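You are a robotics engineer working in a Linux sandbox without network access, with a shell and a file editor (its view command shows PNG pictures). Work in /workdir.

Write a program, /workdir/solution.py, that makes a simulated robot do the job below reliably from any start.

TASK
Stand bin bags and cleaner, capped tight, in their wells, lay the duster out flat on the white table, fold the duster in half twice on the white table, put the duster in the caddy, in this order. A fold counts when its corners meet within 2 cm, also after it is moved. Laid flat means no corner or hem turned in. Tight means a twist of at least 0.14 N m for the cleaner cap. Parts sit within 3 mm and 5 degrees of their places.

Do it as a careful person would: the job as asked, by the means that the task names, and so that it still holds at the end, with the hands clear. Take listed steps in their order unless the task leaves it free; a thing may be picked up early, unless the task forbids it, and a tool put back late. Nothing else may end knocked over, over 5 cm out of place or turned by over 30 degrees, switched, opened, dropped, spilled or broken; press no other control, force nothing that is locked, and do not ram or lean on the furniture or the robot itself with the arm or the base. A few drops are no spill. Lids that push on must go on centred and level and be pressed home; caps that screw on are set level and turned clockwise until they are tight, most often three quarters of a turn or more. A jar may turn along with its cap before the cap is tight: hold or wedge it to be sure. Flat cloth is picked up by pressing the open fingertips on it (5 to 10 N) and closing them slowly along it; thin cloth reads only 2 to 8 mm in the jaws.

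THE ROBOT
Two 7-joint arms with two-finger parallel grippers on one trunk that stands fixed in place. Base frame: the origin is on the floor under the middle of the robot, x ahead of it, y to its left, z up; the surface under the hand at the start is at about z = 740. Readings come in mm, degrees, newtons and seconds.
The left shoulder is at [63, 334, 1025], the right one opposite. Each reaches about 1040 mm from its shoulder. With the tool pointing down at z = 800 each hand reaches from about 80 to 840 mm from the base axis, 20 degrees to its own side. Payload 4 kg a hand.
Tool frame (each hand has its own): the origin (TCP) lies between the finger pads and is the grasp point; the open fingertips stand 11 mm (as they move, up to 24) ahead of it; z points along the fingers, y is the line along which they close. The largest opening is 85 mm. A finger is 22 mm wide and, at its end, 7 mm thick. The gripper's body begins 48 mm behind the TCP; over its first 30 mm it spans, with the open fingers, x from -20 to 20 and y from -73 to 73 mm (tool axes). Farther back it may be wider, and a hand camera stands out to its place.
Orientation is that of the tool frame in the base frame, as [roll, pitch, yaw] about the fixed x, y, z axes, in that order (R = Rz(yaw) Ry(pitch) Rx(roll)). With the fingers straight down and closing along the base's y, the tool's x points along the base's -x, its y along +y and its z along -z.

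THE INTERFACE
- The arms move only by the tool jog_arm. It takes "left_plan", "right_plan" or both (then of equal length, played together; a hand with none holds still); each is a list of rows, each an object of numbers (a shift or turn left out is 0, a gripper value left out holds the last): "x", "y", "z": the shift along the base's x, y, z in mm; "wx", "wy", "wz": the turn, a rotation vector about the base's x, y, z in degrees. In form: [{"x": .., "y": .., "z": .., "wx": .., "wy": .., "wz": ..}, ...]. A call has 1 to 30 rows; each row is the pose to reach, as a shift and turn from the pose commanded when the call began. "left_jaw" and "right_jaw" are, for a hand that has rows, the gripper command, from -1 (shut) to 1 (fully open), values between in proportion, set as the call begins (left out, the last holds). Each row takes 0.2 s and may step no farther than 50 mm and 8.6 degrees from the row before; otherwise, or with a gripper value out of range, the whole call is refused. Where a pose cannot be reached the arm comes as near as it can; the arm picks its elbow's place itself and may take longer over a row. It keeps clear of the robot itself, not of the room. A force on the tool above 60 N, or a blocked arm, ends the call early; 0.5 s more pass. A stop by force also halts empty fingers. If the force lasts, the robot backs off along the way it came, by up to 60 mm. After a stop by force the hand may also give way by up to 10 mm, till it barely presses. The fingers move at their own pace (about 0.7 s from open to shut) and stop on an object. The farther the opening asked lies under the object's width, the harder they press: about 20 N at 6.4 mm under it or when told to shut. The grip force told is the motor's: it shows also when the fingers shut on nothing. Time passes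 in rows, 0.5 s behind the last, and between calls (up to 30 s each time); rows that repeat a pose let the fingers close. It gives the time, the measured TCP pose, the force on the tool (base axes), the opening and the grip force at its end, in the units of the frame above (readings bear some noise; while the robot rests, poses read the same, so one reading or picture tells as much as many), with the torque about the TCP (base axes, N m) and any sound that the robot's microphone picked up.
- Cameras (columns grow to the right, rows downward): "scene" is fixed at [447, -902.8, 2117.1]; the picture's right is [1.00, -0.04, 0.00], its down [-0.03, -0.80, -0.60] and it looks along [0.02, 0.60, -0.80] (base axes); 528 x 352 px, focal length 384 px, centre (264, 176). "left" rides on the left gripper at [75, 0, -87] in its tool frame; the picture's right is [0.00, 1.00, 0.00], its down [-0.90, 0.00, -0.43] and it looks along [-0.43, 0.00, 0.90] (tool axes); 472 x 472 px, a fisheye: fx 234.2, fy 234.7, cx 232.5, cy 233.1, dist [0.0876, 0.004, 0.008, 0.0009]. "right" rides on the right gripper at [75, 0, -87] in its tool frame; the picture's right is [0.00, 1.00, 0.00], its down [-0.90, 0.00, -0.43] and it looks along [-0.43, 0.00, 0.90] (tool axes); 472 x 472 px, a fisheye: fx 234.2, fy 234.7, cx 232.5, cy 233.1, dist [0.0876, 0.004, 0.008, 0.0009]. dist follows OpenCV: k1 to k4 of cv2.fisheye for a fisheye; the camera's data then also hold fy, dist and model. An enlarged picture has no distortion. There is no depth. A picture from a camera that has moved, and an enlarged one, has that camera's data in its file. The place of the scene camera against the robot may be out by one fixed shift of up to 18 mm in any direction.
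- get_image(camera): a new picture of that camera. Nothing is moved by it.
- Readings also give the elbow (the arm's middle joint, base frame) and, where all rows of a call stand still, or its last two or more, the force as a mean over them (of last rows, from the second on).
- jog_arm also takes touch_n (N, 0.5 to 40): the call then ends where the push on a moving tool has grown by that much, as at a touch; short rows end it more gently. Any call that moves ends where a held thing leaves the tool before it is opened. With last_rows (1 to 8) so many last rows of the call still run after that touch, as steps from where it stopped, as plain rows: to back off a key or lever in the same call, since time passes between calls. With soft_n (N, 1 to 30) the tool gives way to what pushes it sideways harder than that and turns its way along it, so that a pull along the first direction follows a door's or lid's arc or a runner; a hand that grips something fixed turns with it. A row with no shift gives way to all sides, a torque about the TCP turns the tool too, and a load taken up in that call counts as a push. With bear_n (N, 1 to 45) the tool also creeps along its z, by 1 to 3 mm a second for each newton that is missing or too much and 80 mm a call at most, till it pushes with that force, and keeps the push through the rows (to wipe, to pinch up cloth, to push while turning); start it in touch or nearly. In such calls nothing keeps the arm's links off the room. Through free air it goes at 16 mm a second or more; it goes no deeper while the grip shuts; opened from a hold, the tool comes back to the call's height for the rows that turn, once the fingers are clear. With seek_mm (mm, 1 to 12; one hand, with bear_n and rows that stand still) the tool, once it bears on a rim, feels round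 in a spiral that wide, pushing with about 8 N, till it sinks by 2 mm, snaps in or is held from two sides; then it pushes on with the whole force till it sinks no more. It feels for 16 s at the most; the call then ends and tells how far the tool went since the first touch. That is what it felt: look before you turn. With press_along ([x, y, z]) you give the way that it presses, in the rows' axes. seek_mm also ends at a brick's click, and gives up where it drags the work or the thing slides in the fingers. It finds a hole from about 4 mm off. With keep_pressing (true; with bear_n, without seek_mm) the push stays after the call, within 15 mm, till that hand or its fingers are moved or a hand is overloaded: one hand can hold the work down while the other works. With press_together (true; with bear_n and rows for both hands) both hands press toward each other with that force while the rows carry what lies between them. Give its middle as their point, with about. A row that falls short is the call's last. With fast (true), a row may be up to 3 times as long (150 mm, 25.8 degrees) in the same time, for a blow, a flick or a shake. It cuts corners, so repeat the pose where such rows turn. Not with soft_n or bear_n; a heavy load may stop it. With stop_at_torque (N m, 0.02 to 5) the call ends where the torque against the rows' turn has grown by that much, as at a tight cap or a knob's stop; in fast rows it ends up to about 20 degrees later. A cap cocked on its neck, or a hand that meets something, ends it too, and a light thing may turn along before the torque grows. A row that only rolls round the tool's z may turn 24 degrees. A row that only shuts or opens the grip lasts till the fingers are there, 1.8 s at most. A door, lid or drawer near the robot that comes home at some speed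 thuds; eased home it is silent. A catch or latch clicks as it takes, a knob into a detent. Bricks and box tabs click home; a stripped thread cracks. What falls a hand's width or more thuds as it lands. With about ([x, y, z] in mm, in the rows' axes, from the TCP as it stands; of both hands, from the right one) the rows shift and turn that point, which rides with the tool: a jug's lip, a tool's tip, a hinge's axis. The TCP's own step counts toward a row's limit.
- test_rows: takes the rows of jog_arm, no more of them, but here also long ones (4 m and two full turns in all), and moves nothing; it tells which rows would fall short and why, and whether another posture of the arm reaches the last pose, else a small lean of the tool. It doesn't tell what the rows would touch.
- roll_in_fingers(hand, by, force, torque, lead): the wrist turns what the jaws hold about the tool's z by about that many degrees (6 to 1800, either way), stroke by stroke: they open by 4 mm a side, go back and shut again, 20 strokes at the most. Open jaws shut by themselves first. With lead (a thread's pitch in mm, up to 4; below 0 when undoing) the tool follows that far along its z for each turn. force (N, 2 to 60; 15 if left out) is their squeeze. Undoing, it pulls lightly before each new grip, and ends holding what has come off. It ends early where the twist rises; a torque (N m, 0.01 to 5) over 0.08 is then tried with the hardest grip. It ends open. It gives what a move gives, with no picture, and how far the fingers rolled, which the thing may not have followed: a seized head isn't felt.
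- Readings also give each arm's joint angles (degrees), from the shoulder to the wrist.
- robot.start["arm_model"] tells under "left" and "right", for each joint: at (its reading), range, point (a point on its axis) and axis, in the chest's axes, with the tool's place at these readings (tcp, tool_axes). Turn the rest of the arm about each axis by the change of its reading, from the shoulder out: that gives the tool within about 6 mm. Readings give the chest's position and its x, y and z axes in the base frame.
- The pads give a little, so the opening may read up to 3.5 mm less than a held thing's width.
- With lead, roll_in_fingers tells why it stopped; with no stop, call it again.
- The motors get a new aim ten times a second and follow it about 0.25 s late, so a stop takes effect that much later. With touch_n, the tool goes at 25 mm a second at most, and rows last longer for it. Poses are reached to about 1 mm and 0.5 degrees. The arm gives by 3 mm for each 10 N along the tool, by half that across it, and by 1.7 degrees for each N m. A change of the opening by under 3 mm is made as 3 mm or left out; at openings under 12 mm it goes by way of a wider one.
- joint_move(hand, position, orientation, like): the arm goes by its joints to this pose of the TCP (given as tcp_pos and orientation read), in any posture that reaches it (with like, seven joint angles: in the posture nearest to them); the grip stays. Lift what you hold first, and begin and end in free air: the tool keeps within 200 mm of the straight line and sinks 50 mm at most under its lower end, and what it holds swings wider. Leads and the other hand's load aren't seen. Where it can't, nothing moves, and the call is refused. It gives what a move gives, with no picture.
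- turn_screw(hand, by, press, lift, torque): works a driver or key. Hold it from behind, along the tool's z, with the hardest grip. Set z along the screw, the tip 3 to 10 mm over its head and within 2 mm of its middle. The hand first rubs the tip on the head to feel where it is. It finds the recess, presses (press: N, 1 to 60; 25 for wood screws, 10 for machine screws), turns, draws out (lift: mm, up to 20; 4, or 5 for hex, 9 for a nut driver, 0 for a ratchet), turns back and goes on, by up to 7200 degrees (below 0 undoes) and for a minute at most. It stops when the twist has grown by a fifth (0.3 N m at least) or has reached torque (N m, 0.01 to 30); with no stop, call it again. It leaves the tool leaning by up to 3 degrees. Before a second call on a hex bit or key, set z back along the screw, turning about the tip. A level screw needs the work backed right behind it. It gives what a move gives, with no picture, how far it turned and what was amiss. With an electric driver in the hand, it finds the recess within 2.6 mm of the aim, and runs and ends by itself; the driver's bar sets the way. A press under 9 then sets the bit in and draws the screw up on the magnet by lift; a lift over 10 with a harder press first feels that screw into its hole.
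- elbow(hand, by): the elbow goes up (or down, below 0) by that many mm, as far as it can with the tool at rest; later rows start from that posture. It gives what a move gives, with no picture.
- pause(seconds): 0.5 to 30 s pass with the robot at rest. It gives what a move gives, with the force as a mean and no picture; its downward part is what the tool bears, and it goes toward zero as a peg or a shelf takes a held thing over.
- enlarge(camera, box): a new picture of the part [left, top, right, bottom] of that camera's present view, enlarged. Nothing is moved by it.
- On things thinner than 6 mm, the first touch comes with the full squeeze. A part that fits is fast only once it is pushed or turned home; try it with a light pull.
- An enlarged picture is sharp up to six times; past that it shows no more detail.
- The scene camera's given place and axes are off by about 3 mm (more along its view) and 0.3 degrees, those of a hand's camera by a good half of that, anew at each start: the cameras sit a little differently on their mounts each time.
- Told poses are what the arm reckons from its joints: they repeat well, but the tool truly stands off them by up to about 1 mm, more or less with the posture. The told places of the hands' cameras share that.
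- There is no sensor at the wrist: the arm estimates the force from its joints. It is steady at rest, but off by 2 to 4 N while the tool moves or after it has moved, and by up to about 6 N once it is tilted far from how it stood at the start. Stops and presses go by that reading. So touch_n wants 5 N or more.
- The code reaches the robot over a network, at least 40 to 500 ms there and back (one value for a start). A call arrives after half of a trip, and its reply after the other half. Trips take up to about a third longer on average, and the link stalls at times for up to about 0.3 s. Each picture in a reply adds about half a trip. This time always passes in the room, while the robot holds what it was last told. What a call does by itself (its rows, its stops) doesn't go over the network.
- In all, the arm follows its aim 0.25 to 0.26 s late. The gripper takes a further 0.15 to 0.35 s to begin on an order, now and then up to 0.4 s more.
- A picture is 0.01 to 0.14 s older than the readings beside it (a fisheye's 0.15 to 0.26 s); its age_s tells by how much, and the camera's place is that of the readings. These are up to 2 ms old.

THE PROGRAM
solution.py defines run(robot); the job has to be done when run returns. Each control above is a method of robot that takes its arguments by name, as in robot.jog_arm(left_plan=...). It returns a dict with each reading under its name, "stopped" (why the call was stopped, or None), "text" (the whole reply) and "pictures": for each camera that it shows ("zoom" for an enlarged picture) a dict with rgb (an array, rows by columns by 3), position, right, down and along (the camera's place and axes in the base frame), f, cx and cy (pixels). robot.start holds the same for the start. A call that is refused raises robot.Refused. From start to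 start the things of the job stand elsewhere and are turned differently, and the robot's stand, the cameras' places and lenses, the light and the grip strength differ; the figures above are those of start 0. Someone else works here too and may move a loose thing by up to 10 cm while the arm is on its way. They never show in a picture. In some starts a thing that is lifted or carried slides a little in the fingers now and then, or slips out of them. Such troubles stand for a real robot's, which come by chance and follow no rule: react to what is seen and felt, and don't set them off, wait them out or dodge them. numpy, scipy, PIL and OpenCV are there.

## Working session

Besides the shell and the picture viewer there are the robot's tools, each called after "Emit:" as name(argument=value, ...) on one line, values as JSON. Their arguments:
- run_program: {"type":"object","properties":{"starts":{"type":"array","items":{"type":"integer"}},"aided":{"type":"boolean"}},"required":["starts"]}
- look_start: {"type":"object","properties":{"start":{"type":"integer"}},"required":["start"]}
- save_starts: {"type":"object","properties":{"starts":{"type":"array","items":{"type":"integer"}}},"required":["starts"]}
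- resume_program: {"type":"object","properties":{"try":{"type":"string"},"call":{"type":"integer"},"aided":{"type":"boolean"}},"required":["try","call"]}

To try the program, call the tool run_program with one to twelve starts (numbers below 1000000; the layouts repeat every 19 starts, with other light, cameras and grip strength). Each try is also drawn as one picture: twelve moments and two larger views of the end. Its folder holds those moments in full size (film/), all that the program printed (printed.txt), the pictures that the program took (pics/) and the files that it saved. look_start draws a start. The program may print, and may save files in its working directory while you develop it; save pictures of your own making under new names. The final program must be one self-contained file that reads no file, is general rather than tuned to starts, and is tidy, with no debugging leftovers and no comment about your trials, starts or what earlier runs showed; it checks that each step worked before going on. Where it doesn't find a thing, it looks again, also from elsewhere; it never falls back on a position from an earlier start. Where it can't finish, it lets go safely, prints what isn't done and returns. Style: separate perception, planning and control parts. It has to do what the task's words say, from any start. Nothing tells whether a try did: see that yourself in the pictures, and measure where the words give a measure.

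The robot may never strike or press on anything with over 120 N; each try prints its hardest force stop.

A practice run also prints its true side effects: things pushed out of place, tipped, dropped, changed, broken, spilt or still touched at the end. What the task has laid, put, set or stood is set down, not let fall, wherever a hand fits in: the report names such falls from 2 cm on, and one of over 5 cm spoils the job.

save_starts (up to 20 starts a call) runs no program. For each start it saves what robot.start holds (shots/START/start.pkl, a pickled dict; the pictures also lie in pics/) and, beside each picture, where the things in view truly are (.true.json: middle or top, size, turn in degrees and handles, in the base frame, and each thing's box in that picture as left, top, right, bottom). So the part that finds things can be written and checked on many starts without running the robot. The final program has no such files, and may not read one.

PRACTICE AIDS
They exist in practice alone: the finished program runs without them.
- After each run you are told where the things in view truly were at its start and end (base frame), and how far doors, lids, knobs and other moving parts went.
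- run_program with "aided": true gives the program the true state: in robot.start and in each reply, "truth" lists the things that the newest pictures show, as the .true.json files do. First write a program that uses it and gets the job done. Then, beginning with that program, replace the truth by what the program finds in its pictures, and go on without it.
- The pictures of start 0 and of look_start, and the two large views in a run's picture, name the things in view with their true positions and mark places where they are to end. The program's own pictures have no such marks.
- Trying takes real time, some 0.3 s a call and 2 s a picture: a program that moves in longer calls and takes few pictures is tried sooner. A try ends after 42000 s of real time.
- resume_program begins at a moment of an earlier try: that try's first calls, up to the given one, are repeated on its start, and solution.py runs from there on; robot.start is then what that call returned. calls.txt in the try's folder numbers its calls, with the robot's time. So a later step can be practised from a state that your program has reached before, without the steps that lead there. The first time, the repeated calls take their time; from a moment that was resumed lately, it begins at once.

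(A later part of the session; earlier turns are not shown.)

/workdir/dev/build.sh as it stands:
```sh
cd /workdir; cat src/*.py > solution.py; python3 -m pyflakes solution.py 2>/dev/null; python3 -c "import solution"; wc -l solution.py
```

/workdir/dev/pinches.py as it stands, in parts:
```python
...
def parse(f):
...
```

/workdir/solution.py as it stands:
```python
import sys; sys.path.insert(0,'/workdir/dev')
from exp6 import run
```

```bash
cd /workdir && for s in 1808 1820 1827; do python3 - <<EOF
import json
for t in json.load(open('shots/$s/pics/000_scene.true.json')) if isinstance(json.load(open('shots/$s/pics/000_scene.true.json')),list) else json.load(open('shots/$s/pics/000_scene.true.json')).get('things',[]):
    if 'cap' in t.get('name',''): print($s,{k:v for k,v in t.items() if k!='box'})
EOF
done; ls runs/114_start1820/pics | head -80; sed -n 1,200p src/b_vision.py
```

```text
1808 {'name': 'cleaner cap', 'centre': [272.0, -233.0, 750.0], 'size': [34.0, 34.0, 21.0], 'yaw': 137.0, 'tilt': 0, 'foot_top_z': [740.0, 761.0]}
1820 {'name': 'cleaner cap', 'centre': [518.0, -24.0, 750.0], 'size': [34.0, 34.0, 21.0], 'yaw': -141.0, 'tilt': 0, 'foot_top_z': [740.0, 761.0]}
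1827 {'name': 'cleaner cap', 'centre': [272.0, -233.0, 750.0], 'size': [34.0, 34.0, 21.0], 'yaw': 137.0, 'tilt': 0, 'foot_top_z': [740.0, 761.0]}
000_left.json
000_left.png
000_right.json
000_right.png
000_scene.json
000_scene.png
006_left.json
006_left.png
008_left.json
008_left.png
012_right.json
012_right.png
013_zoom.json
013_zoom.png
016_zoom.json
016_zoom.png
019_zoom.json
019_zoom.png
021_zoom.json
021_zoom.png
022_zoom.json
022_zoom.png
025_zoom.json
025_zoom.png
026_zoom.json
026_zoom.png
028_zoom.json
028_zoom.png
029_zoom.json
029_zoom.png
031_zoom.json
031_zoom.png
032_zoom.json
032_zoom.png
035_zoom.json
035_zoom.png
037_zoom.json
037_zoom.png
040_zoom.json
040_zoom.png
042_zoom.json
042_zoom.png
054_zoom.json
054_zoom.png
066_zoom.json
066_zoom.png
068_right.json
068_right.png
069_zoom.json
069_zoom.png
071_zoom.json
071_zoom.png
091_zoom.json
091_zoom.png
092_zoom.json
092_zoom.png
103_zoom.json
103_zoom.png
108_zoom.json
108_zoom.png
114_zoom.json
114_zoom.png
142_zoom.json
142_zoom.png
158_zoom.json
158_zoom.png
159_zoom.json
159_zoom.png
170_zoom.json
170_zoom.png
174_zoom.json
174_zoom.png
182_zoom.json
182_zoom.png
184_zoom.json
184_zoom.png
265_zoom.json
265_zoom.png
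277_scene.json
277_scene.png


# ======================================================================
# Perception
# ======================================================================

class TopView:
    """Pictures from one viewpoint, redrawn as seen from straight above on the level z.

    Rows run along x and columns along y; later pictures cover earlier ones.
    """

    def __init__(self, cameras, centre, half, z, step):
        self.camera, self.z, self.step = cameras[0], z, step
        half = np.broadcast_to(np.asarray(half, float), 2)
        self.origin = np.asarray(centre, float)[:2] - half
        rows, columns = np.mgrid[:int(2 * half[0] / step), :int(2 * half[1] / step)]
        self.places = np.dstack([self.origin[0] + rows * step, self.origin[1] + columns * step,
                                 np.full(rows.shape, z)])
        self.rgb = np.ones(rows.shape + (3,), np.float32)
        self.seen = np.zeros(rows.shape, bool)
        for camera in cameras:
            pixels = camera.project(self.places).astype(np.float32)
            last = vec(*camera.rgb.shape[1::-1]) - 1
            margin = np.minimum(pixels, last - pixels).min(-1)
            share = np.where(self.seen, np.clip((margin - 2) / 12, 0, 1), margin > 0)[..., None]
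            drawn = cv2.remap(camera.rgb.astype(np.float32), pixels[..., 0], pixels[..., 1], cv2.INTER_CUBIC,
                              borderMode=cv2.BORDER_REPLICATE)
            self.rgb += (share * (drawn.clip(1, 255) - self.rgb)).astype(np.float32)
            self.seen |= margin > 0

    def place(self, cell):
        return self.origin + np.asarray(cell, float) * self.step

    def cell(self, place):
        return (np.asarray(place, float)[..., :2] - self.origin) / self.step

    def sample(self, image, places):
        cells = np.moveaxis(self.cell(places), -1, 0)
        return ndimage.map_coordinates(np.asarray(image, np.float32), cells, order=1, mode="nearest")

    def disc(self, diameter):
        size = int(diameter / self.step) | 1
        return cv2.getStructuringElement(cv2.MORPH_ELLIPSE, (size, size))

    def morph(self, image, operation, diameter):
        if image.dtype == bool:
            return cv2.morphologyEx(image.astype(np.uint8), operation, self.disc(diameter)) > 0
        return cv2.morphologyEx(image, operation, self.disc(diameter))

    def blur(self, image, sigma):
        return cv2.GaussianBlur(np.asarray(image, np.float32), (0, 0), sigma / self.step)

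    def outline_of(self, mask):
        contours, _ = cv2.findContours(mask.astype(np.uint8), cv2.RETR_EXTERNAL, cv2.CHAIN_APPROX_NONE)
        return self.place(max(contours, key=len)[:, 0, ::-1]) if contours else np.zeros((0, 2))


def largest_patch(mask):
    labels, count = ndimage.label(mask)
    if not count:
        return mask
    return ndimage.binary_fill_holes(labels == 1 + np.argmax(np.bincount(labels.ravel())[1:]))


def colour_gains(rgb):
    """The factors that take out the colour cast which the brightest grey parts of a picture show."""
    pixels = rgb.reshape(-1, 3)[::7].astype(float)
    grey = pixels[pixels.min(1) > 0.7 * pixels.max(1)]
    white = grey[grey.sum(1) >= np.percentile(grey.sum(1), 70)].mean(0)
    return (white.mean() / white).astype(np.float32)


def ramp(values, low, high):
    return np.clip((values - low) / (high - low), 0, 1)


def colour_shares(rgb, light=1.0):
    """How much each pixel is of the caddy's blue, of the cleaner's teal, and black in that share of the full light."""
    red, green, blue = np.moveaxis(rgb.astype(np.float32), -1, 0)
    blueness = ramp(np.minimum(blue - red, 2.5 * (blue - green)) / (blue + 10), 0.12, 0.24)
    teal = ramp((green - red) / (green + 10), 0.05, 0.2) * ramp((green - blue) / (green + 10), 0.0, 0.05)
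    teal *= ramp((blue - red) / (green + 10), -0.02, 0.04)
    black = ramp(green / np.percentile(green, 85) / light, 0.6, 0.4) * (1 - blueness) * (1 - teal)
    return {"blue": blueness, "teal": teal, "black": black}


# ----------------------------------------------------------------------
# Table and caddy
# ----------------------------------------------------------------------

@dataclass
class Table:
    """The white table's top, from its near right corner `low` to its far left corner `high`."""
    low: np.ndarray
    high: np.ndarray

    def holds(self, places, margin=0.0):
        places = np.asarray(places)[..., :2]
        return ((places > self.low + margin) & (places < self.high - margin)).all(-1)

    @property
    def with_neighbour(self):
        """The top together with the nearest strip of the table to its right, onto which a thing can roll."""
        return Table(self.low - vec(0, 90), self.high)


def find_table(camera):
    """The table, from a picture of its near and left edges; None if they do not show."""
    view = TopView([camera], (370, 400), (230, 400), TABLE_Z, 2.0)
    light = np.log(view.blur(view.rgb.mean(-1), 1.5) + 10)
    grey = view.blur(view.rgb[..., 2], 2) > 0.7 * view.blur(view.rgb[..., 1], 2) - 3
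    usable = view.morph(view.seen & grey, cv2.MORPH_ERODE, 16)
    usable[:6] = usable[-6:] = usable[:, :6] = usable[:, -6:] = False

    def edges(light, usable, sign):
        light = ndimage.uniform_filter1d(light, 7, axis=1)
        rise = np.roll(light, -1, axis=0) - np.roll(light, 1, axis=0)
        step = rise - (np.roll(rise, 4, axis=0) + np.roll(rise, -4, axis=0)) / 2
        sharp = np.tanh(np.minimum(np.abs(rise), np.abs(step)) / 0.04) * usable * np.where(rise * sign > 0, 1, 0.55)
        share = sharp.sum(1) / np.maximum(usable.sum(1), 0.6 * usable.shape[1])
        rising = np.where(share > 0.62, (np.abs(rise) * usable).sum(1), 0)
        return np.flatnonzero((rising > 0) & (rising == ndimage.maximum_filter1d(rising, 21)))

    middle = slice(0, int(view.cell(vec(0, 480))[1]))
    near = edges(light[:, middle], usable[:, middle], 1)
    if not len(near):
        return None
    top = slice(near[-1] + 5, near[-1] + 130)
    left = edges(light[top].T, usable[top].T, -1)
    left = left[left > middle.stop]
    if not len(left):
        return None
    corner = view.place((near[-1], left[0]))
    return Table(corner - vec(0, TABLE_SIZE[1]), corner + vec(TABLE_SIZE[0], 0))


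def find_left_edge(camera, near):
    """The y of the table's left edge, from a close view of it from straight above."""
    view = TopView([camera], near, (70, 10), TABLE_Z, 0.5)
    rise = np.abs(np.gradient(np.log(view.blur(view.rgb.mean(-1), 1) + 10), axis=1))
    return view.place((0, np.median(rise, axis=0).argmax()))[1]


CADDY_SIZE = vec(220, 300)
TRAY_SIDE = 214.0
CADDY_RIM_Z = TABLE_Z + 30
WELL_RIM_Z = TABLE_Z + 45
CADDY_FLOOR_Z = TABLE_Z + 4


@dataclass
class Caddy:
    """The caddy's middle, the way from its wells to its tray, and how large it showed against its true size."""
    middle: np.ndarray
    to_tray: np.ndarray
    scale: float

    def place(self, across, along):
        return self.middle + vec(self.to_tray[1], -self.to_tray[0]) * across + self.to_tray * along

    def _offsets(self, places, origin):
        offset = np.asarray(places)[..., :2] - origin
        return np.abs(np.stack([offset @ left_of(self.to_tray), offset @ self.to_tray], -1))

    def gap(self, places):
        """How far the places lie outside the caddy's walls."""
        return np.linalg.norm(np.maximum(self._offsets(places, self.middle) - CADDY_SIZE / 2, 0), axis=-1)

    def room(self, places):
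        """How far the places lie from the walls, outside the caddy or in its tray."""
        return np.maximum(self.gap(places), TRAY_SIDE / 2 - self._offsets(places, self.tray).max(-1))

    @property
    def tray(self):
        return self.place(0, 40)


def blue_patch(cameras, table):
    """The outline of the largest blue patch over the table, at the height of the caddy's rim."""
    view = TopView(cameras, (table.low + table.high) / 2, TABLE_SIZE / 2, CADDY_RIM_Z, 1.5)
    mask = view.morph((colour_shares(view.rgb)["blue"] > 0.5) & view.seen, cv2.MORPH_OPEN, 4)
    outline = view.outline_of(largest_patch(view.morph(mask, cv2.MORPH_CLOSE, 12)))
    return outline if len(outline) > 200 else None


def fit_caddy(outline):
    """The caddy, if the outline is that of its whole rim; the wells are taken to be to the right."""
    middle, sides, angle = cv2.minAreaRect(outline.astype(np.float32))
    size = np.sort(sides) + 1.25
    scale = size.sum() / CADDY_SIZE.sum()
    if abs(scale - 1) > 0.055 or np.abs(size / scale - CADDY_SIZE).max() > 4:
        return None
    lengthwise = direction(angle + (90 if sides[1] > sides[0] else 0))
    return Caddy(vec(*middle), lengthwise * np.sign(lengthwise[1]), float(scale))


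# ----------------------------------------------------------------------
# Round things
# ----------------------------------------------------------------------
```

```bash
cd /workdir && cat > tmp/capseat.py <<'EOF'
import re,glob,collections
by=collections.defaultdict(list)
for f in sorted(glob.glob('runs/*/log.txt')):
    L=open(f).read().split('\n'); run=f.split('/')[1]
    for i,l in enumerate(L):
        m=re.search(r'bear_n=6 \|r n=3 p=\[(.*?),(.*?),(.*?)\].* o=(33\.\d)',l)
        if m and float(m.group(3))>885:
            if any('seek' in x for x in L[i-3:i]): continue
            by[run[:3]].append((run[9:],float(m.group(3)),'S' if 'seek' in L[i+1] else ''))
for r,v in by.items(): print(r,' '.join(f'{s}:{z:.0f}{k}' if k else f'{z:.0f}' for s,z,k in v))
EOF
python3 tmp/capseat.py; grep -c seek runs/*/calls.txt | grep -v ":0"
```

```text
032 894 898 894 898 899 894 898 894 899 894 899 894
066 895 899 894 898 893 16:902S 898 894 898 898 894 898 898 894
084 895 898 893 898 894 899 894 897 893 899 48:907S 894 898 894 898 893 898 894
086 894 898 41:908S 894 898 893 899 899 894 48:908S 898 898 894 898 894 898 895
088 898 895 893 898 894 898 895 60:907S 899 894 899 894 898 894 898 894 898 894 67:908S 893 898 894
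090 894 899 894 898 894 898 894 899 894 898 894 899 894 1010:908S 898 894 894
091 899 894 898 894 899 894 898 894 1124:908S 893 898 893 893 1129:907S 894 898 894 898 894 899 894
092 899 894 898 894 898 894 898 895 1205:908S 894 898 894 1207:907S 894 898 894 899 894 894 898 894
093 1302:909S 894 898 895 898 894 894 898 894 899 894 898 894 899 893 898 894 894 899 894
094 899 894
095 1319:906S 894 898 894 1321:909S 894 898 894 898 894 898 894 898 894 899 894 899 894
096 898 1340:909S 894 898 898 894 899 894 898 894 898 894 895 899 900 894
099 895 898 894 901 894 898 894 899 894 893 898 898 894 1409:909S 893 898 894 900 894
100 898 894 894 898 894 898 894 900 894 898 895 898 896 894 898 894 1509:907S 894 898 1511:904S 895
106 899 898 899 899 899 894 893 894 894 898 894 898 893 899 894
108 894 898 894 899 894 898 894 898 898 894 898 894 1720:908S 894 898 894 898 894 898 898 895
112 894 899 898 898 894 898 898 898 894
113 896 894 899 898 894 899 894 897 894 898 894 893 898 891 899 894 898 894
114 1808:908S 894 1820:903S 897 898 900 894 894 898 899 1827:909S 899 894 898 898 899 894
```

```bash
cd /workdir && sh dev/build.sh && awk 'length>120{print FILENAME": "FNR": "length}' solution.py; python3 - <<'EOF'
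import ast,re
src=open('/workdir/solution.py').read()
t=ast.parse(src)
names=set()
for n in ast.walk(t):
    if isinstance(n,(ast.FunctionDef,ast.ClassDef)): names.add(n.name)
for n in t.body:
    if isinstance(n,ast.Assign):
        for x in ast.walk(n):
            if isinstance(x,ast.Name) and isinstance(x.ctx,ast.Store): names.add(x.id)
print([n for n in names if len(re.findall(r'\b'+re.escape(n)+r'\b',src))<2])
EOF
diff tmp/cand_109.py solution.py
```

```text
2313 solution.py
[]
209,210c209,210
< def colour_shares(rgb):
<     """How much each pixel is of the caddy's blue, of the cleaner's teal, and black."""
---
> def colour_shares(rgb, light=1.0):
>     """How much each pixel is of the caddy's blue, of the cleaner's teal, and black in that share of the full light."""
215c215
<     black = ramp(green / np.percentile(green, 85), 0.6, 0.4) * (1 - blueness) * (1 - teal)
---
>     black = ramp(green / np.percentile(green, 85) / light, 0.6, 0.4) * (1 - blueness) * (1 - teal)
362c362
<     def __init__(self, camera, table):
---
>     def __init__(self, camera, table, light=1.0):
364c364
<         self.shares = colour_shares(camera.rgb)
---
>         self.shares = colour_shares(camera.rgb, light)
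366c366,367
<     def _sample(self, colour, points, against_table):
---
>     def _sample(self, colour, points, off_table):
>         """The colour's share at the points; black seen off the table may be the robot's base, and counts less."""
369,370c370,371
<         if colour == "black" and against_table:
<             share *= self.table.holds(self.camera.slide(points, TABLE_Z), 3)
---
>         if colour == "black":
>             share *= np.where(self.table.holds(self.camera.slide(points, TABLE_Z), 3), 1, off_table)
383,385c384,386
<         def share(height, offsets, against_table=True):
<             return np.mean([self._sample(thing.side, feet + axis * height + front * ahead + side * aside,
<                                          against_table) for ahead, aside in offsets], axis=0)
---
>         def share(height, offsets, off_table=0.0):
>             return np.mean([self._sample(thing.side, feet + axis * height + front * ahead + side * aside, off_table)
>                             for ahead, aside in offsets], axis=0)
389c390
<                          against_table=height * axis[2] < 20)
---
>                          off_table=float(height >= 20) if axis[2] else 0.5)
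423a425,436
> def find_lying(camera, thing, near, table):
>     """The middle and axis of the thing, if it lies near there on its side, in the light or in the hand's shadow."""
>     views = [SideView(camera, table, light) for light in (1.1, 0.9, 0.7, 0.55)]
>     _, middle, axis = likely_places(views, thing, near - 70, near + 70, level_axes(range(0, 360, 10)))[0]
>     places = likely_places(views, thing, middle - 8, middle + 8, level_axes(heading(axis) + np.arange(-24, 25, 2)), 1.0)
>     places = [place for place in places if place[0] > max(places[0][0] - 0.04, 0.5)]
>     if not places or not table.with_neighbour.holds(middle, -5):
>         return None
>     middle, axis = (np.mean([place[part] for place in places], axis=0) for part in (1, 2))
>     return middle, unit(axis)
> 
> 
783a797,798
> FALLEN_GRIP_Z = TABLE_Z + 27
> HAND_ROOM = 120.0
794c809
<     parts = [((-11, 11), (-half - 14, half + 14), (-24, 0)),
---
>     parts = [((-11, 11), np.outer((-1, 1), half + vec(0, 7, 14)).ravel(), (-24, 0)),
803c818
<     """How near the hand comes to the caddy and to the things, given as {thing: middle of its top}."""
---
>     """How near the hand comes to the caddy and to the things, {thing: middle of its top}; below 0 it meets one."""
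805c820
<     gaps = [np.hypot(caddy.gap(points), np.maximum(points[:, 2] - WELL_RIM_Z, 0))]
---
>     gaps = [np.hypot(caddy.room(points), np.maximum(points[:, 2] - WELL_RIM_Z, 0))]
808c823
<         gaps.append(np.hypot(np.maximum(aside, 0), np.maximum(points[:, 2] - top[2] - 4, 0)))
---
>         gaps.append(np.maximum(aside, points[:, 2] - top[2]) - 4)
819,824c834,835
< def low_way(start, end, load, standing, caddy):
<     """Poses from one pose straight to another that take the hand and its load just over what is on the way."""
<     foot = [np.append(direction(angle) * load.thing.radius * share, load.hang)
<             for angle in range(0, 360, 30) for share in (0.5, 1)]
<     outline = np.vstack([hand_outline(load.width), foot])
<     poses = [start.toward(end, share).at(0) for share in np.linspace(0, 1, 4 * rows_needed(start, end, 30) + 1)]
---
> def least_heights(poses, outline, margin, standing, caddy):
>     """For poses at height 0, how high the TCP must be for the outline to pass over what is within `margin` of it."""
826c837
<     under = np.where(caddy.gap(parts) < 15, WELL_RIM_Z, TABLE_Z)
---
>     under = np.where(caddy.gap(parts) < margin, WELL_RIM_Z, TABLE_Z)
828,831c839,852
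<         near = np.linalg.norm(parts[..., :2] - top[:2], axis=-1) < thing.radius + 25
<         under[near] = np.maximum(under[near], top[2] + 15)
<     needed = ndimage.maximum_filter1d((under - parts[..., 2]).max(1) + 20, 9)[::4]
<     heights = np.concatenate([start.point[2:], needed, end.point[2:]])
---
>         near = np.linalg.norm(parts[..., :2] - top[:2], axis=-1) < thing.radius + margin
>         under[near] = np.maximum(under[near], top[2] + margin - 10)
>     return (under - parts[..., 2]).max(1) + 20
> 
> 
> def low_way(stops, load, standing, caddy):
>     """Poses from stop to stop that take the hand and its load just over what is on the way."""
>     foot = np.array([np.append(direction(angle) * load.thing.radius * share, load.hang)
>                      for angle in range(0, 360, 30) for share in (0.5, 1)])
>     poses = [start.toward(end, share).at(0) for start, end in zip(stops, stops[1:])
>              for share in np.linspace(0, 1, 4 * rows_needed(start, end, 30), endpoint=False)] + [stops[-1].at(0)]
>     least = np.maximum(least_heights(poses, hand_outline(load.width), 25, standing, caddy),
>                        least_heights(poses, foot, 10, standing, caddy))
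>     heights = np.concatenate([stops[0].point[2:], ndimage.maximum_filter1d(least, 9)[::4], stops[-1].point[2:]])
833c854,860
<     return [pose.at(height) for pose, height in zip(poses[::4], heights[1:])] + [end]
---
>     return [pose.at(height) for pose, height in zip(poses[::4], heights[1:])] + stops[-1:]
> 
> 
> def carrying_way(start, end, load, standing, table, caddy):
>     """The straight way; or, to a place on the table, one round the caddy's near side if it lifts the load less."""
>     def lift(pose):
>         return pose.point[2] - load.hang - TABLE_Z
834a862,865
>     lanes = table.low[0] + np.arange(122, 73, -8) if lift(end) < 20 else ()
>     detours = [[]] + [[pose.shifted(x - pose.point[0]) for pose in (start, end)] for x in lanes]
>     return min((low_way([start, *detour, end], load, standing, caddy) for detour in detours),
>                key=lambda way: sum(lift(pose) ** 2 for pose in way))
836,837c867,869
< def fallen_grip(thing, middle, axis, caddy):
<     """How far along and aside of a lying thing's middle the fingers have most room between the caddy's walls."""
---
> 
> def fallen_grip(thing, middle, axis, standing, caddy):
>     """How far along and aside of a lying thing's middle the hand has most room between the walls and the things."""
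843c875,878
<         return np.minimum(caddy.room(swept), 3).mean() - abs(along) / 400 - abs(aside) / 120
---
>         point = at_height(middle[:2] + axis[:2] * along + left_of(axis) * aside, FALLEN_GRIP_Z)
>         gap = max(clearance(Pose(point, heading(axis) + flip), 2 * thing.radius + 24, standing, caddy)
>                   for flip in (0, 180))
>         return np.minimum(caddy.room(swept), 3).mean() + min(gap, 0) / 10 - abs(along) / 400 - abs(aside) / 120
849,857c884,895
<     """The place on the table where the right hand has most room to lean to both sides over a fallen thing."""
<     def room(spot):
<         poses = [Pose(at_height(spot + vec(0, aside), TABLE_Z + 27), yaw, vec(0, lean)).backed(back)
<                  for aside, yaw, lean, back in product((-30, 30), (90, 270), range(-45, 46, 15), (12, 40, 70))]
<         return min(min(clearance(pose, 70, standing, caddy), 20) - strain("right", pose) / 4 for pose in poses)
< 
<     spots = [vec(x, caddy.middle[1] + y) for y in range(300, -121, -60)
<              for x in (max(table.low[0] + 110, 420), table.low[0] + 80)]
<     return max((spot for spot in spots if caddy.gap(spot) > 70), key=room)
---
>     """The upright pose over the table from which the right hand has most room to lean along a fallen thing."""
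>     def room(site):
>         axis = direction(site.yaw)
>         poses = [replace(site.shifted(*axis * along), lean=axis * lean).backed(back)
>                  for along, lean, back in product((-30, 30), (-45, -22, 0, 22, 45), (0, 30, 60))]
>         return min(min(clearance(pose, 70, standing, caddy), 15) + 30 * comfortable("right", pose) for pose in poses)
> 
>     spots = vec(table.low[0], caddy.middle[1]) + np.mgrid[80:440:35, -120:301:30].reshape(2, -1).T
>     spots = sorted(spots[is_free(spots, table, caddy, standing) & (spots[:, 0] > 370)],
>                    key=lambda spot: abs(spot[0] - table.low[0] - 150) - spot[1])
>     return max((Pose(at_height(spot, FALLEN_GRIP_Z), easy_yaw("right", spot) + turn)
>                 for spot in spots for turn in (70, 90, 50, -70, -90, -50)), key=room)
860,862c898,899
< def free_spot(wanted, table, caddy, standing):
<     """The place on the table nearest to `wanted` that leaves the hand and its camera room."""
<     spots = wanted + np.mgrid[-200:201:10, -200:201:10].reshape(2, -1).T
---
> def is_free(spots, table, caddy, standing):
>     """Whether the places are well on the table and leave the hand and its camera room."""
865,866c902,908
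<         free &= np.linalg.norm(spots - top[:2], axis=1) > 140
<     return spots[np.argmin(np.linalg.norm(spots - wanted, axis=1) + 1e4 * ~free)]
---
>         free &= np.linalg.norm(spots - top[:2], axis=-1) > HAND_ROOM + 20
>     return free
> 
> 
> def free_spot(wanted, table, caddy, standing):
>     spots = wanted + np.mgrid[-200:201:10, -200:201:10].reshape(2, -1).T
>     return spots[np.argmin(np.linalg.norm(spots - wanted, axis=1) + 1e4 * ~is_free(spots, table, caddy, standing))]
928c970
<                 and clearance(self.start, self.stack.opening, {}, caddy) > 4
---
>                 and caddy.gap(self.pin) > 0 and clearance(self.start, self.stack.opening, {}, caddy) > 4
1354c1396
< CLEAR_Z = 960.0
---
> OVER_THINGS_Z, CLEAR_Z = 915.0, 960.0
1370,1371c1412,1416
<     def without(self, *things):
<         return {thing: top for thing, top in self.standing.items() if thing not in things}
---
>     def obstacles(self, *excepted):
>         """The tops of the things, {thing: middle of its top}; a fallen one counts as a disc as wide as it is long."""
>         standing = {thing: top for thing, top in self.standing.items() if thing not in excepted}
>         return standing | {replace(thing, radius=math.hypot(thing.height / 2, thing.radius)):
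>                            middle + vec(0, 0, thing.radius) for thing, (middle, _) in self.lying.items()}
1374c1419
<         """Take the right hand to the pose over whatever stands in the way, and check its load."""
---
>         """Take the right hand to the pose: with a load, low and checking it; empty, high and then gently down."""
1377c1422,1423
<             rig.move({"right": low_way(rig.pose("right"), pose, self.load, self.standing, self.caddy)}, step=30, hold=1)
---
>             way = carrying_way(rig.pose("right"), pose, self.load, self.obstacles(), self.table, self.caddy)
>             rig.move({"right": way}, step=30, hold=1)
1379c1425
<         else:
---
>         elif pose.point[2] > OVER_THINGS_Z - 5:
1380a1427,1431
>         else:
>             rig.travel("right", pose.at(OVER_THINGS_Z), CLEAR_Z, opening=opening, hold=1)
>             rig.move({"right": pose}, touch_n=12, hold=1)
>             if rig.reading["stopped"]:
>                 raise Trouble("the hand met something on its way down")
1393,1394c1444,1445
<         if self.load:
<             distance = max(distance, WELL_RIM_Z + 20 + self.load.hang - CAMERA_ON_TOOL[2] - target[2])
---
>         lowest = WELL_RIM_Z + 20 + self.load.hang if self.load else OVER_THINGS_Z
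>         distance = max(distance, lowest - CAMERA_ON_TOOL[2] - target[2])
1484d1534
<         self.standing = self.without(*things)
1485a1536
>         self.standing = self.obstacles(*things)
1512,1517c1563,1564
<             views = [SideView(self.rig.close_up("right", near, 120), self.table)]
<             _, middle, axis = likely_places(views, thing, near - 50, near + 50, level_axes(range(0, 360, 10)))[0]
<             places = likely_places(views, thing, middle - 8, middle + 8,
<                                    level_axes(heading(axis) + np.arange(-24, 25, 2)), step=1.0)
<             places = [place for place in places if place[0] > max(places[0][0] - 0.04, 0.5)]
<             if not places:
---
>             found = find_lying(self.rig.close_up("right", near, 120), thing, near, self.table)
>             if found is None:
1519,1521c1566,1567
<             middle, axis = (np.mean([place[part] for place in places], axis=0) for part in (1, 2))
<             if norm(middle - near) < 20:
<                 self.lying[thing] = middle, unit(axis)
---
>             if norm(found[0] - near) < 20:
>                 self.lying[thing] = found
1523c1569
<             near = middle
---
>             near = found[0]
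1560,1561c1606,1607
<         rig = self.rig
<         rig.move({"right": rig.pose("right").at(CLEAR_Z)}, step=30)
---
>         rig, pose = self.rig, self.rig.pose("right")
>         rig.move({"right": pose.shifted(z=15) if self.scene.load else pose.at(CLEAR_Z)}, step=30)
1568a1615,1620
>         self.unwind()
> 
>     def unwind(self):
>         if not self.scene.load:
>             self.rig.move({"right": self.rig.pose("right").at(CLEAR_Z + 40)})
>             self.rig.unwind("right", REST["right"])
1576c1628
<         pose = clearest_grasp("right", top + vec(0, 0, hold.hang - thing.height), opening, scene.without(thing),
---
>         pose = clearest_grasp("right", top + vec(0, 0, hold.hang - thing.height), opening, scene.obstacles(thing),
1621c1673
<             spot = free_spot(wanted, scene.table, scene.caddy, scene.standing)
---
>             spot = free_spot(wanted, scene.table, scene.caddy, scene.obstacles())
1648c1700
<         for _ in range(5):
---
>         for _ in range(7):
1650c1702,1705
<             if top is None:
---
>             place, bottle = scene.lying[thing][0] if top is None else top, scene.standing.get(BOTTLE)
>             if place[2] < WELL_RIM_Z and bottle is not None and norm((bottle - place)[:2]) < HAND_ROOM:
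>                 self.place_bottle()
>             elif top is None:
1656c1711
<             self.rig.unwind("right", REST["right"])
---
>             self.unwind()
1663c1718
<         if not scene.sees_lying(thing, at_height(site, TABLE_Z + thing.radius)):
---
>         if not scene.sees_lying(thing, at_height(site.point, TABLE_Z + thing.radius)):
1668c1723
<             self.straddle(at_height(label - axis * 52, TABLE_Z + 27), axis, 2 * thing.radius)
---
>             self.straddle(at_height(label - axis * 52, FALLEN_GRIP_Z), axis, 2 * thing.radius)
1674,1675c1729,1731
<         self.tip(thing, middle + axis * (grip_height - thing.height / 2), axis, grip_height)
<         scene.standing[thing] = at_height(middle + axis * (grip_height - thing.height / 2), TABLE_Z + thing.height)
---
>         grip = Pose(middle + axis * (grip_height - thing.height / 2), site.yaw + wrap(heading(axis) - site.yaw, 180))
>         self.tip(thing, grip, axis[:2], grip_height)
>         scene.standing[thing] = at_height(grip.point, TABLE_Z + thing.height)
1678,1683c1734,1741
<         del self.scene.standing[CAP]
<         site = tipping_site(self.scene.table, self.scene.caddy, self.scene.standing)
<         self.shift_fallen(CAP, top, vec(0, 1, 0), site)
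<         self.tip(CAP, at_height(site, top[2] - 5), vec(0, -1, 0), CAP.radius)
<         self.tip(CAP, at_height(site, TABLE_Z + CAP.radius), vec(0, -1, 0), CAP.height - 5)
<         self.scene.standing[CAP] = at_height(site, top[2])
---
>         scene = self.scene
>         del scene.standing[CAP]
>         site = tipping_site(scene.table, scene.caddy, scene.standing)
>         grasp = clearest_grasp("right", at_height(top, FALLEN_GRIP_Z), 58, scene.standing, scene.caddy)
>         self.shift_fallen(CAP, top, direction(grasp.yaw), site)
>         self.tip(CAP, site.at(top[2] - 5), direction(site.yaw), CAP.radius)
>         self.tip(CAP, site.at(TABLE_Z + CAP.radius), direction(site.yaw), CAP.height - 5)
>         scene.standing[CAP] = at_height(site.point, top[2])
1696c1754
<         """Lay the thing along y on the site, where the hand can lean over it from either end."""
---
>         """Lay the thing on the site, turned so that the hand can lean over it from either end."""
1698,1699c1756,1757
<         turn, width = wrap(90 - heading(axis), 180), 2 * thing.radius
<         along, aside = fallen_grip(thing, middle, axis, scene.caddy)
---
>         turn, width = wrap(site.yaw - heading(axis), 180), 2 * thing.radius
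>         along, aside = fallen_grip(thing, middle, axis, scene.standing, scene.caddy)
1702c1760
<             self.straddle(at_height(place, TABLE_Z + 27), axis, width, turn)
---
>             self.straddle(at_height(place, FALLEN_GRIP_Z), axis, width, turn)
1710,1711c1768,1770
<         goal = Pose(at_height(site + direction(heading(axis) + turn) * along, TABLE_Z + hang + 20), grip.yaw + turn)
<         rig.move({"right": low_way(grip, goal, load, scene.standing, scene.caddy)}, step=30)
---
>         goal = Pose(at_height(site.point[:2] + direction(heading(axis) + turn) * along, TABLE_Z + hang + 20),
>                     grip.yaw + turn)
>         rig.move({"right": low_way([grip, goal], load, scene.standing, scene.caddy)}, step=30)
1714,1715c1773,1774
<     def tip(self, thing, point, axis, rest_height):
<         """Turn the thing a quarter, so that the end toward `axis` comes up and `point` rests that high."""
---
>     def tip(self, thing, grip, rising, rest_height):
>         """Turn the thing a quarter, so that the end toward `rising` comes up and the grip rests that high."""
1717,1719c1776,1777
<         yaw = yaw_closing_along("right", point, left_of(axis))
<         before = Pose(point, yaw, -45 * axis[:2]).backed(12)
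<         after = Pose(at_height(point, TABLE_Z + rest_height + 25), yaw, 45 * axis[:2]).backed(12)
---
>         before = replace(grip, lean=-45 * rising).backed(12)
>         after = replace(grip.at(TABLE_Z + rest_height + 25), lean=45 * rising).backed(12)
1737c1795
<         """Stand the bottle where both hands reach it, hold it, set the cap on and turn it tight."""
---
>         """Hold the bottle, set the cap on and turn it tight."""
1740,1744c1798,1800
<             wanted = vec(max(scene.table.low[0] + 90, 400), scene.caddy.middle[1] + 240)
<             site = free_spot(wanted, scene.table, scene.caddy, scene.without(BOTTLE))
<             if BOTTLE not in scene.standing or norm(scene.standing[BOTTLE][:2] - site) > 30:
<                 self.pick(BOTTLE)
<                 self.set_on_table(site)
---
>             if CAP not in scene.standing:
>                 scene.locate(CAP)
>             self.place_bottle()
1751a1808,1816
> 
>     def place_bottle(self):
>         """Stand the bottle where both hands reach it and where it leaves them room round the other things."""
>         scene = self.scene
>         wanted = vec(max(scene.table.low[0] + 125, 400), scene.caddy.middle[1] + 240)
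>         site = free_spot(wanted, scene.table, scene.caddy, scene.obstacles(BOTTLE))
>         if BOTTLE not in scene.standing or norm(scene.standing[BOTTLE][:2] - site) > 20:
>             self.pick(BOTTLE)
>             self.set_on_table(site)
```

```bash
cd /workdir && cat src/i_duster.py src/j_job.py
```

```text
# ----------------------------------------------------------------------
# The duster
# ----------------------------------------------------------------------

ROUNDS = 28
MOST_TURNS = 4
ATTEMPTS = 14
MOST_GAP = 20.0
DUSTER_VIEW, PACK_VIEW = 400.0, 300.0


class ClothHands:
    """Looks at the duster, pinches it and lets it go."""

    def __init__(self, rig, scene):
        self.rig, self.scene = rig, scene
        self.centre = None

    def rest(self, *hands):
        for hand in hands:
            pose = self.rig.pose(hand)
            if norm(pose.point - REST[hand].point) > 20:
                self.rig.insist({hand: pose.at(max(pose.point[2], CLEAR_Z))}, opening=FULLY_OPEN)
                self.rig.unwind(hand, REST[hand])

    def look(self, z=TABLE_Z + 4, distance=DUSTER_VIEW, aside=(0, 0), camera=None):
        """A sharp view of the whole duster from above, `aside` of its middle, by the nearer hand if none is named."""
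        rig, table = self.rig, self.scene.table
        spots = [table.low + spot for spot in vec((200, 650), (250, 950), (250, 300), (400, 650))]
        for _ in range(9):
            hand = camera or ("left" if self.centre[1] > table.low[1] + 760 else "right")
            self.rest(other(hand))
            rig.insist({hand: rig.pose(hand).at(max(rig.point(hand)[2], CLEAR_Z))}, opening=FULLY_OPEN)
            rig.unwind(hand, overhead_pose(hand, at_height(self.centre + aside, z), distance))
            rig.stay([hand], 1)
            outline = ClothView([rig.picture(hand)], (table.low + table.high) / 2, TABLE_SIZE / 2 + 30, z, 2).outline()
            if len(outline) < 100:
                if not spots:
                    break
                self.centre = spots.pop(0)
                continue
            low, high = outline.min(0) - 15, outline.max(0) + 15
            seen_from, self.centre = self.centre, (low + high) / 2
            if norm(self.centre - seen_from) < 80:
                counts = np.ceil((high - low) / 200).astype(int)
                half = (high - low) / counts / 2
                tiles = [rig.close_up(hand, at_height(low + half * (2 * vec(*tile) + 1), z), half + 6)
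                         for tile in np.ndindex(*counts)]
                return ClothView(tiles, self.centre, (high - low) / 2, z, 0.7)
        raise Lost("the duster was not found on the table")

    def look_aslant(self, pack):
        """A sharp picture of the open side of the pack in the tray, from opposite its creased corner."""
        corner, middle = pack.corner(*FAR_LEFT), (pack.corner(*FAR_LEFT) + pack.corner(*NEAR_LEFT)) / 2
        pose = slanting_pose("left", at_height(corner, pack.view.z), heading(-pack.left), PACK_VIEW)
        self.rest("right")
        self.rig.move({"left": [pose.at(CLEAR_Z), pose]}, hold=2)
        camera = self.rig.close_up("left", at_height(middle, pack.view.z), (100, 45))
        self.rest("left")
        return camera

    def hover(self, pinches):
        rig = self.rig
        opening = max(pinch.stack.opening for pinch in pinches.values())
        self.rest(*(hand for hand in HANDS if hand not in pinches))
        ways = {hand: [pinch.start.at(CLEAR_Z), pinch.start.shifted(z=55)] for hand, pinch in pinches.items()}
        if not rig.move(ways, opening=opening, hold=1):
            raise Trouble("the hands did not get over the duster")

    def pinch(self, pinches, force=7):
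        """Press the open fingertips on the duster and close them along it, the inner ones staying put."""
        rig = self.rig
        stack = next(iter(pinches.values())).stack
        rig.move({hand: pinch.start for hand, pinch in pinches.items()}, step=20)
        rig.bear(pinches, force)
        for share in (0.66, 0.33, 0):
            width = stack.ridge + (stack.opening - stack.ridge) * share
            self._slide(pinches, width, width if share else 0, force)
        rig.move({hand: rig.pose(hand).shifted(*pinch.inward * 4, 12) for hand, pinch in pinches.items()}, step=12)
        self.check_hold(pinches)

    def _slide(self, pinches, width, opening, force, shares=(0.15, 0.6, 1)):
        goals = {}
        for hand, pinch in pinches.items():
            now, was = self.rig.pose(hand), self.rig.opening(hand)
            rise = was / 2 * math.sin(math.radians(now.lean @ pinch.inward))
            inner_tip_z = now.backed(-tips_ahead(was)).point[2] + rise
            goals[hand] = [now.toward(pinch.pose(width, inner_tip_z), share) for share in shares]
        self.rig.move(goals, opening=opening, bear_n=force, press_along=[0, 0, -1])

    def check_hold(self, hands):
        if min(self.rig.opening(hand) for hand in hands) < 1.8:
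            raise Trouble("the duster is not between the fingers")

    def carry(self, ways, step):
        arrived = self.rig.move(ways, step=step, hold=1)
        self.check_hold(ways)
        if not arrived:
            raise Trouble("the duster could not be carried all the way")

    def release(self, outward, stack, opening, force=5):
        """Pin the duster under one finger of each hand while the other one opens `outward`."""
        rig = self.rig
        rig.bear(outward, force)
        pins = {}
        for hand, way in outward.items():
            pose = rig.pose(hand)
            tips = pose.backed(-tips_ahead(0)).point[:2]
            pins[hand] = Pinch(hand, tips - way * rig.opening(hand) / 2, -way, pose.yaw, stack,
                               tilt=pose.lean @ left_of(-way))
        for width in np.linspace(stack.ridge, opening, 4)[1:]:
            self._slide(pins, width, width, force, shares=(0, 0.5, 1))
        rig.move({hand: rig.pose(hand).shifted(z=15) for hand in outward}, step=8)
        rig.insist({hand: rig.pose(hand).shifted(z=60) for hand in outward}, step=20)

    def slip_out(self, opening, way):
        """Open the left hand a little and draw it level out from under what it held."""
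        rig = self.rig
        rig.move({"left": rig.pose("left").shifted(z=7)}, opening=opening, hold=2)
        rig.insist({"left": rig.pose("left").shifted(*way, 7)}, step=9)
        rig.insist({"left": rig.pose("left").shifted(*way * 0.4, 90)})

    def stroke(self, strokes, layers, opening, yaws, turn=0.0, step=14):
        """Press the fingertips on the duster and slide them along, given as {hand: (place, shift)}."""
        rig = self.rig

        def over(hand, share, z):
            place, shift = strokes[hand]
            return tips_pose(hand, at_height(place + shift * share, z), yaws[hand] + turn * share, opening=opening)

        self.rest(*(hand for hand in HANDS if hand not in strokes))
        rig.insist({hand: [rig.pose(hand).at(CLEAR_Z), over(hand, 0, CLEAR_Z), over(hand, 0, TABLE_Z + 55)]
                    for hand in strokes}, opening=opening)
        rig.move({hand: over(hand, 0, TABLE_Z + 3 + 4 * layers) for hand in strokes}, step=10)
        rig.bear(strokes, 5.5)
        heights = {hand: rig.pose(hand).backed(-tips_ahead(opening)).point[2] for hand in strokes}
        rig.move({hand: [over(hand, share, z) for share in (0.03, 0.25, 0.5, 0.75, 0.97, 1)]
                  for hand, z in heights.items()}, step=step, bear_n=5.5, press_along=[0, 0, -1])
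        rig.insist({hand: [rig.pose(hand).shifted(z=rise) for rise in (15, 100)] for hand in strokes}, step=[8, 40])

    def clamp(self, grip, opening, thickness, overreach=0):
        """Bring the left hand level round an overhanging edge and shut it; tell whether it holds all layers."""
        rig, inward = self.rig, unit(grip.lean)
        around = grip.shifted(*inward * overreach, -6)
        before = around.shifted(*inward * -62)
        self.rest("right")
        rig.move({"left": [replace(before.shifted(z=130), lean=grip.lean * 0.6), before.shifted(z=60), before]},
                 opening=opening, hold=1)
        if rig.move({"left": around}, step=12, hold=1, touch_n=10):
            rig.move({"left": around.toward(grip, 0.8)}, opening=0.55 * opening, hold=2)
            rig.move({"left": grip}, opening=0, hold=3)
            if thickness[0] < rig.opening("left") < thickness[1]:
                return True
            rig.stay(["left"], 2, opening=0.55 * opening)
        rig.insist({"left": before})
        return False

    def let_go(self):
        """Set down whatever the hands still hold of the duster, and take them away."""
        rig = self.rig
        for hand in HANDS:
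            pose = rig.pose(hand)
            if 1 < rig.opening(hand) < 25 and pose.point[2] > TABLE_Z + 60:
                over_caddy = self.scene.caddy.gap(pose.point) < 40
                rig.move({hand: pose.at(TABLE_Z + (85 if over_caddy else 50))}, step=25)
        for hand in HANDS:
            if rig.opening(hand) < 25:
                rig.stay([hand], 2, opening=50)
        self.rest(*HANDS)


class Folding:
    """Lays the duster out flat, folds it twice and puts it in the caddy's tray."""

    def __init__(self, rig, scene):
        self.rig, self.scene = rig, scene
        self.hands = ClothHands(rig, scene)
        self.chance = np.random.default_rng(0)

    def fold_and_stow(self):
        """Do all of it, and begin anew with laying out as long as a step fails or the corners do not meet.

        Early attempts must keep a margin for what the pictures cannot show; the last one is stowed in any case.
        """
        self.hands.centre = flat_middle(self.scene.table, self.scene.caddy) + vec(60, 280)
        for left in reversed(range(ATTEMPTS)):
            limit = MOST_GAP - min(left / 2, 3)
            try:
                corners = self.lay_flat()
                self.match_cameras(corners)
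                strip = self.fold_first(self.smooth(corners))
                if left:
                    self.check_gap(strip.gap_of_pairs(), limit - 3, "after the first fold")
                pack = self.fold_second(strip)
                if left:
                    self.check_gap(pack.gap_of_four(*FAR_RIGHT), MOST_GAP - 1, "after the second fold")
                pack = self.put_in_tray(pack)
                self.check_gap(pack.gap_of_four(*NEAR_LEFT), limit, "in the caddy")
                self.check_gap(pack.gap_of_creases(self.hands.look_aslant(pack)), limit + 1, "at the creased end")
                return
            except Trouble as trouble:
                if not left or isinstance(trouble, Lost):
                    raise
                print(f"Trouble: {trouble}.")
                self.hands.let_go()

    @staticmethod
    def check_gap(gap, limit, when):
        if gap > limit:
            raise Trouble(f"the duster's corners lie about {gap:.0f} mm apart {when}")
        print(f"The duster's corners meet within about {gap:.0f} mm {when}.")

    # Laying out

    def lay_flat(self):
        """Shake the duster out till it lies flat where it can be folded; return its corners."""
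        table, caddy = self.scene.table, self.scene.caddy
        middle = flat_middle(table, caddy)
        area = stalls = turns = 0
        for _ in range(ROUNDS):
            view = self.hands.look()
            corners = view.flat_corners()
            stalls = stalls + 1 if abs(view.area - area) < 0.02 * DUSTER_SIDE ** 2 else 0
            area, least_turn = view.area, (0, 0, 45, 0, 45, 180)[stalls % 6]
            if corners is not None and turns < MOST_TURNS and wants_quarter_turn(corners):
                turns, stalls, least_turn = turns + 1, 0, 45
            elif corners is not None and self._foldable(corners, middle):
                return corners
            try:
                if spread := plan_spread(view.hem_runs(), table, caddy, self.chance, least_turn):
                    self._spread(spread, middle)
                elif trail := plan_trail(view, table, caddy, self.chance):
                    self._trail(*trail, middle)
                elif pinch := tray_pinch(view, caddy):
                    self._fetch(pinch, middle)
                else:
                    raise Trouble("no edge of the duster is within reach")
            except Trouble as trouble:
                print(f"Trouble: {trouble}.")
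                self.hands.let_go()
        raise Trouble("the duster did not come to lie flat")

    def _foldable(self, corners, middle):
        return (norm(corners.mean(0) - middle) < 40 and abs(heading(corners[1] - corners[0])) < 12
                and self.scene.caddy.gap(corners).min() > 25 and self.scene.table.holds(corners, 4).all())

    def _spread(self, spread, middle):
        hands = self.hands
        hands.hover(spread.pinches)
        hands.pinch(spread.pinches)
        hands.carry(spread.ways(middle), step=[30] + [40] * 5 + [25] * 4)
        hands.centre = middle
        hands.release({hand: vec(-spread.side, 0) for hand in HANDS}, SINGLE, 60)

    def _trail(self, pinch, turn, middle):
        hands = self.hands
        hands.hover({"left": pinch})
        hands.pinch({"left": pinch})
        hands.carry({"left": trail_way(pinch, turn, middle)}, step=[30, 45, 45, 30, 25])
        hands.centre = middle + vec(-20, 70)
        hands.release({"left": -direction(heading(pinch.inward) + turn)}, SINGLE, 60)

    def _fetch(self, pinch, middle):
        hands = self.hands
        hands.hover({"right": pinch})
        hands.pinch({"right": pinch})
        hands.carry({"right": fetch_way(pinch, middle)}, step=25)
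        hands.centre = middle
        hands.let_go()

    def match_cameras(self, corners):
        """Once: make the left camera see the flat duster as the right one does, then measure the table with it."""
        rig, scene = self.rig, self.scene
        if rig.camera_error["left"].any():
            return
        seen = self.hands.look(camera="left").flat_corners(least_area=0.9)
        if seen is not None:
            scale = norm(seen - seen.mean(0)) / norm(corners - corners.mean(0))
            rig.correct_camera("left", DUSTER_VIEW, scale, (seen - corners).mean(0))
            scene.measure_left_edge(strip_edge(scene.table, scene.caddy)[0] - 40)

    def smooth(self, corners):
        """Pull the flat duster taut from corner to corner; return where its corners then are."""
        for strokes in smoothing_strokes(corners):
            yaws = {hand: yaw_closing_along(hand, place, left_of(shift)) for hand, (place, shift) in strokes.items()}
            self.hands.stroke(strokes, 1, 20, yaws, step=3)
        corners = self.hands.look().flat_corners(least_area=0.93)
        if corners is None:
            raise Trouble("the duster does not lie flat after smoothing")
        return corners

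    # Folding

    def fold_first(self, corners):
        """Lift the duster by its middle line and lay it down double; return the strip that this makes."""
        hands, pinches = self.hands, ridge_pinches(corners)
        edge = strip_edge(self.scene.table, self.scene.caddy)
        hands.hover(pinches)
        hands.pinch(pinches)
        hands.carry(ridge_ways(pinches, edge), step=[25, 25] + [18] * 6)
        hands.centre = edge - vec(DUSTER_SIDE / 4, 0)
        hands.release({hand: vec(-1, 0) for hand in HANDS}, RIDGE, 50)
        return self.inspect(2)

    def fold_second(self, strip):
        """Take the strip's left end at the table's edge and turn it over onto the right one."""
        hands, length = self.hands, strip.length
        for inset in (52, 64, 42):
            strip = self._draw_to_left_edge(strip, length)
            grip, *arch = flip_way(strip, length, self.scene.table, inset)
            if hands.clamp(grip, 70, (4.5, 12), overreach=16):
                break
            strip = self.inspect(2)
        else:
            raise Trouble("the left hand did not close on the duster's overhanging end")
        hands.carry({"left": arch}, step=25)
        hands.centre = strip.middle - strip.left * DUSTER_SIDE / 4
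        hands.slip_out(26, unit(arch[-1].lean) * -47)
        return self.inspect(4, corner=FAR_RIGHT)

    def _draw_to_left_edge(self, strip, length):
        """Slide the strip till its left end overhangs; that end may droop, so the right one is watched."""
        hands = self.hands
        for _ in range(4):
            shift = vec(0, self.scene.table.high[1] + END_OVERHANG - length - strip.corner(1, -1)[1])
            if abs(shift[1]) < 5:
                return strip
            place = strip.middle + strip.left * (88 if shift[1] > 0 else -60)
            hands.stroke({"left": (place, shift)}, 2, 70, {"left": 270.0})
            hands.centre = strip.middle + shift
            strip = self.inspect(2)
        raise Trouble("the duster did not slide to the table's left edge")

    def inspect(self, layers, floor_z=TABLE_Z, corner=(0, 0)):
        """Look at the duster from above its middle or a corner, and check the shape that so many layers give it."""
        distance = DUSTER_VIEW if layers == 2 else PACK_VIEW
        folded = Folded(self.hands.look(floor_z + 4 * layers, distance, corner * vec(55, 72)))
        if np.abs(folded.size - 8 - DUSTER_SIDE * vec(0.5, 2 / layers)).max() > 24:
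            raise Trouble(f"the duster does not lie in {layers} even layers")
        return folded

    # Into the tray

    def put_in_tray(self, pack):
        """Take the pack by its four corners at the table's edge and lay it in the tray."""
        hands, scene = self.hands, self.scene
        pack = self._turn_round(pack)
        scene.locate_caddy()
        for inset in (36, 44, 30):
            pack = self._slide_to_near_edge(pack)
            place = vec(scene.table.low[0] - 17, pack.corner(-1, 1)[1] - inset)
            if hands.clamp(clamp_pose(at_height(place, TABLE_Z + 9), 68), 76, (7.3, 20)):
                break
            pack = self.inspect(4)
        else:
            raise Trouble("the left hand did not close on the folded duster's corners")
        hands.carry({"left": tray_way(place, scene.caddy)}, step=[20] * 4 + [35, 20] + [15] * 5)
        hands.centre = scene.caddy.tray
        hands.slip_out(36, unit(self.rig.pose("left").lean) * -52)
        return self.inspect(4, CADDY_FLOOR_Z, NEAR_LEFT)

    def _turn_round(self, pack):
        """Turn the pack half round on the table, so that its open corner comes to the near left."""
        goal = overhang_place(self.scene.table) + vec(0, -DUSTER_SIDE / 4)
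        goal[0] = max(self.scene.table.low[0] + 125, 400)
        self.hands.stroke({"left": (pack.middle, goal - pack.middle)}, 4, 70, {"left": 270.0}, turn=-180 - pack.skew)
        self.hands.centre = goal
        return self.inspect(4)

    def _slide_to_near_edge(self, pack):
        hands = self.hands
        goal = overhang_place(self.scene.table) + pack.size * vec(0.5, -0.5)
        depth = pack.size[0]
        for _ in range(4):
            shift = goal - pack.middle - vec(pack.size[0] - depth, 0) / 2
            if abs(shift[0]) < 7 and abs(shift[1]) < 20 and abs(pack.skew) < 6:
                return pack
            hands.stroke({"left": (pack.middle, shift)}, 4, 60, {"left": 180.0}, turn=-pack.skew)
            hands.centre = goal
            pack = self.inspect(4)
        raise Trouble("the folded duster did not slide to the table's near edge")


# ======================================================================
# The job
# ======================================================================

def look_round(rig, scene):
    for hand in HANDS:
        rig.unwind(hand, REST[hand])
    scene.locate_table()
    scene.locate_caddy()
    scene.calibrate_camera()
    scene.survey([ROLL, BOTTLE, CAP])


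def look_back(stowing):
    stowing.check_well(ROLL, SMALL_WELL)
    stowing.check_well(CAPPED, LARGE_WELL)


def run(robot):
    rig = Rig(robot)
    scene = Scene(rig)
    stowing, folding = Stowing(rig, scene), Folding(rig, scene)
    steps = {
        "find the things": lambda: look_round(rig, scene),
        "stand the bin bags in their well": lambda: stowing.persist(stowing.stand_in_well, ROLL, SMALL_WELL),
        "cap the cleaner tight": lambda: stowing.persist(stowing.cap_cleaner),
        "stand the cleaner in its well": lambda: stowing.persist(stowing.stand_in_well, CAPPED, LARGE_WELL),
        "lay the duster out, fold it twice and put it in the caddy": folding.fold_and_stow,
        "see that bin bags and cleaner still stand in their wells": lambda: look_back(stowing),
    }
    for done, (name, step) in enumerate(steps.items()):
        try:
            step()
        except Exception as trouble:
            print(f"Stopped, since {trouble}. Not done: {'; '.join(list(steps)[done:])}.")
            break
        print(f"Done: {name}.")
    try:
        folding.hands.let_go()
    except Trouble as trouble:
        print(f"The hands are not clear, since {trouble}.")
```

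```bash
cd /workdir && cp solution.py tmp/cand_115.py && rm -rf tmp/src_115 && cp -r src tmp/src_115 && head -30 solution.py
```

```text
"""Pack the cleaning caddy: bin bags, capped cleaner, and the duster laid out and folded twice.

Parts: geometry, perception (pictures to places), planning (places to poses),
control (poses to robot calls) and the job itself.  Lengths are mm, angles degrees.
"""
import math
from dataclasses import dataclass, field, replace
from functools import cached_property
from itertools import product

import cv2
import numpy as np
from scipy import ndimage, optimize, signal
from scipy.spatial.transform import Rotation

# ======================================================================
# Geometry
# ======================================================================

HANDS = ("left", "right")
TABLE_Z = 740.0
TABLE_SIZE = np.array([580.0, 1200.0])
FINGERS_DOWN = np.diag([-1.0, 1.0, -1.0])
PIXEL_SHIFT = -0.5


def vec(*values):
    return np.array(values, float)
```

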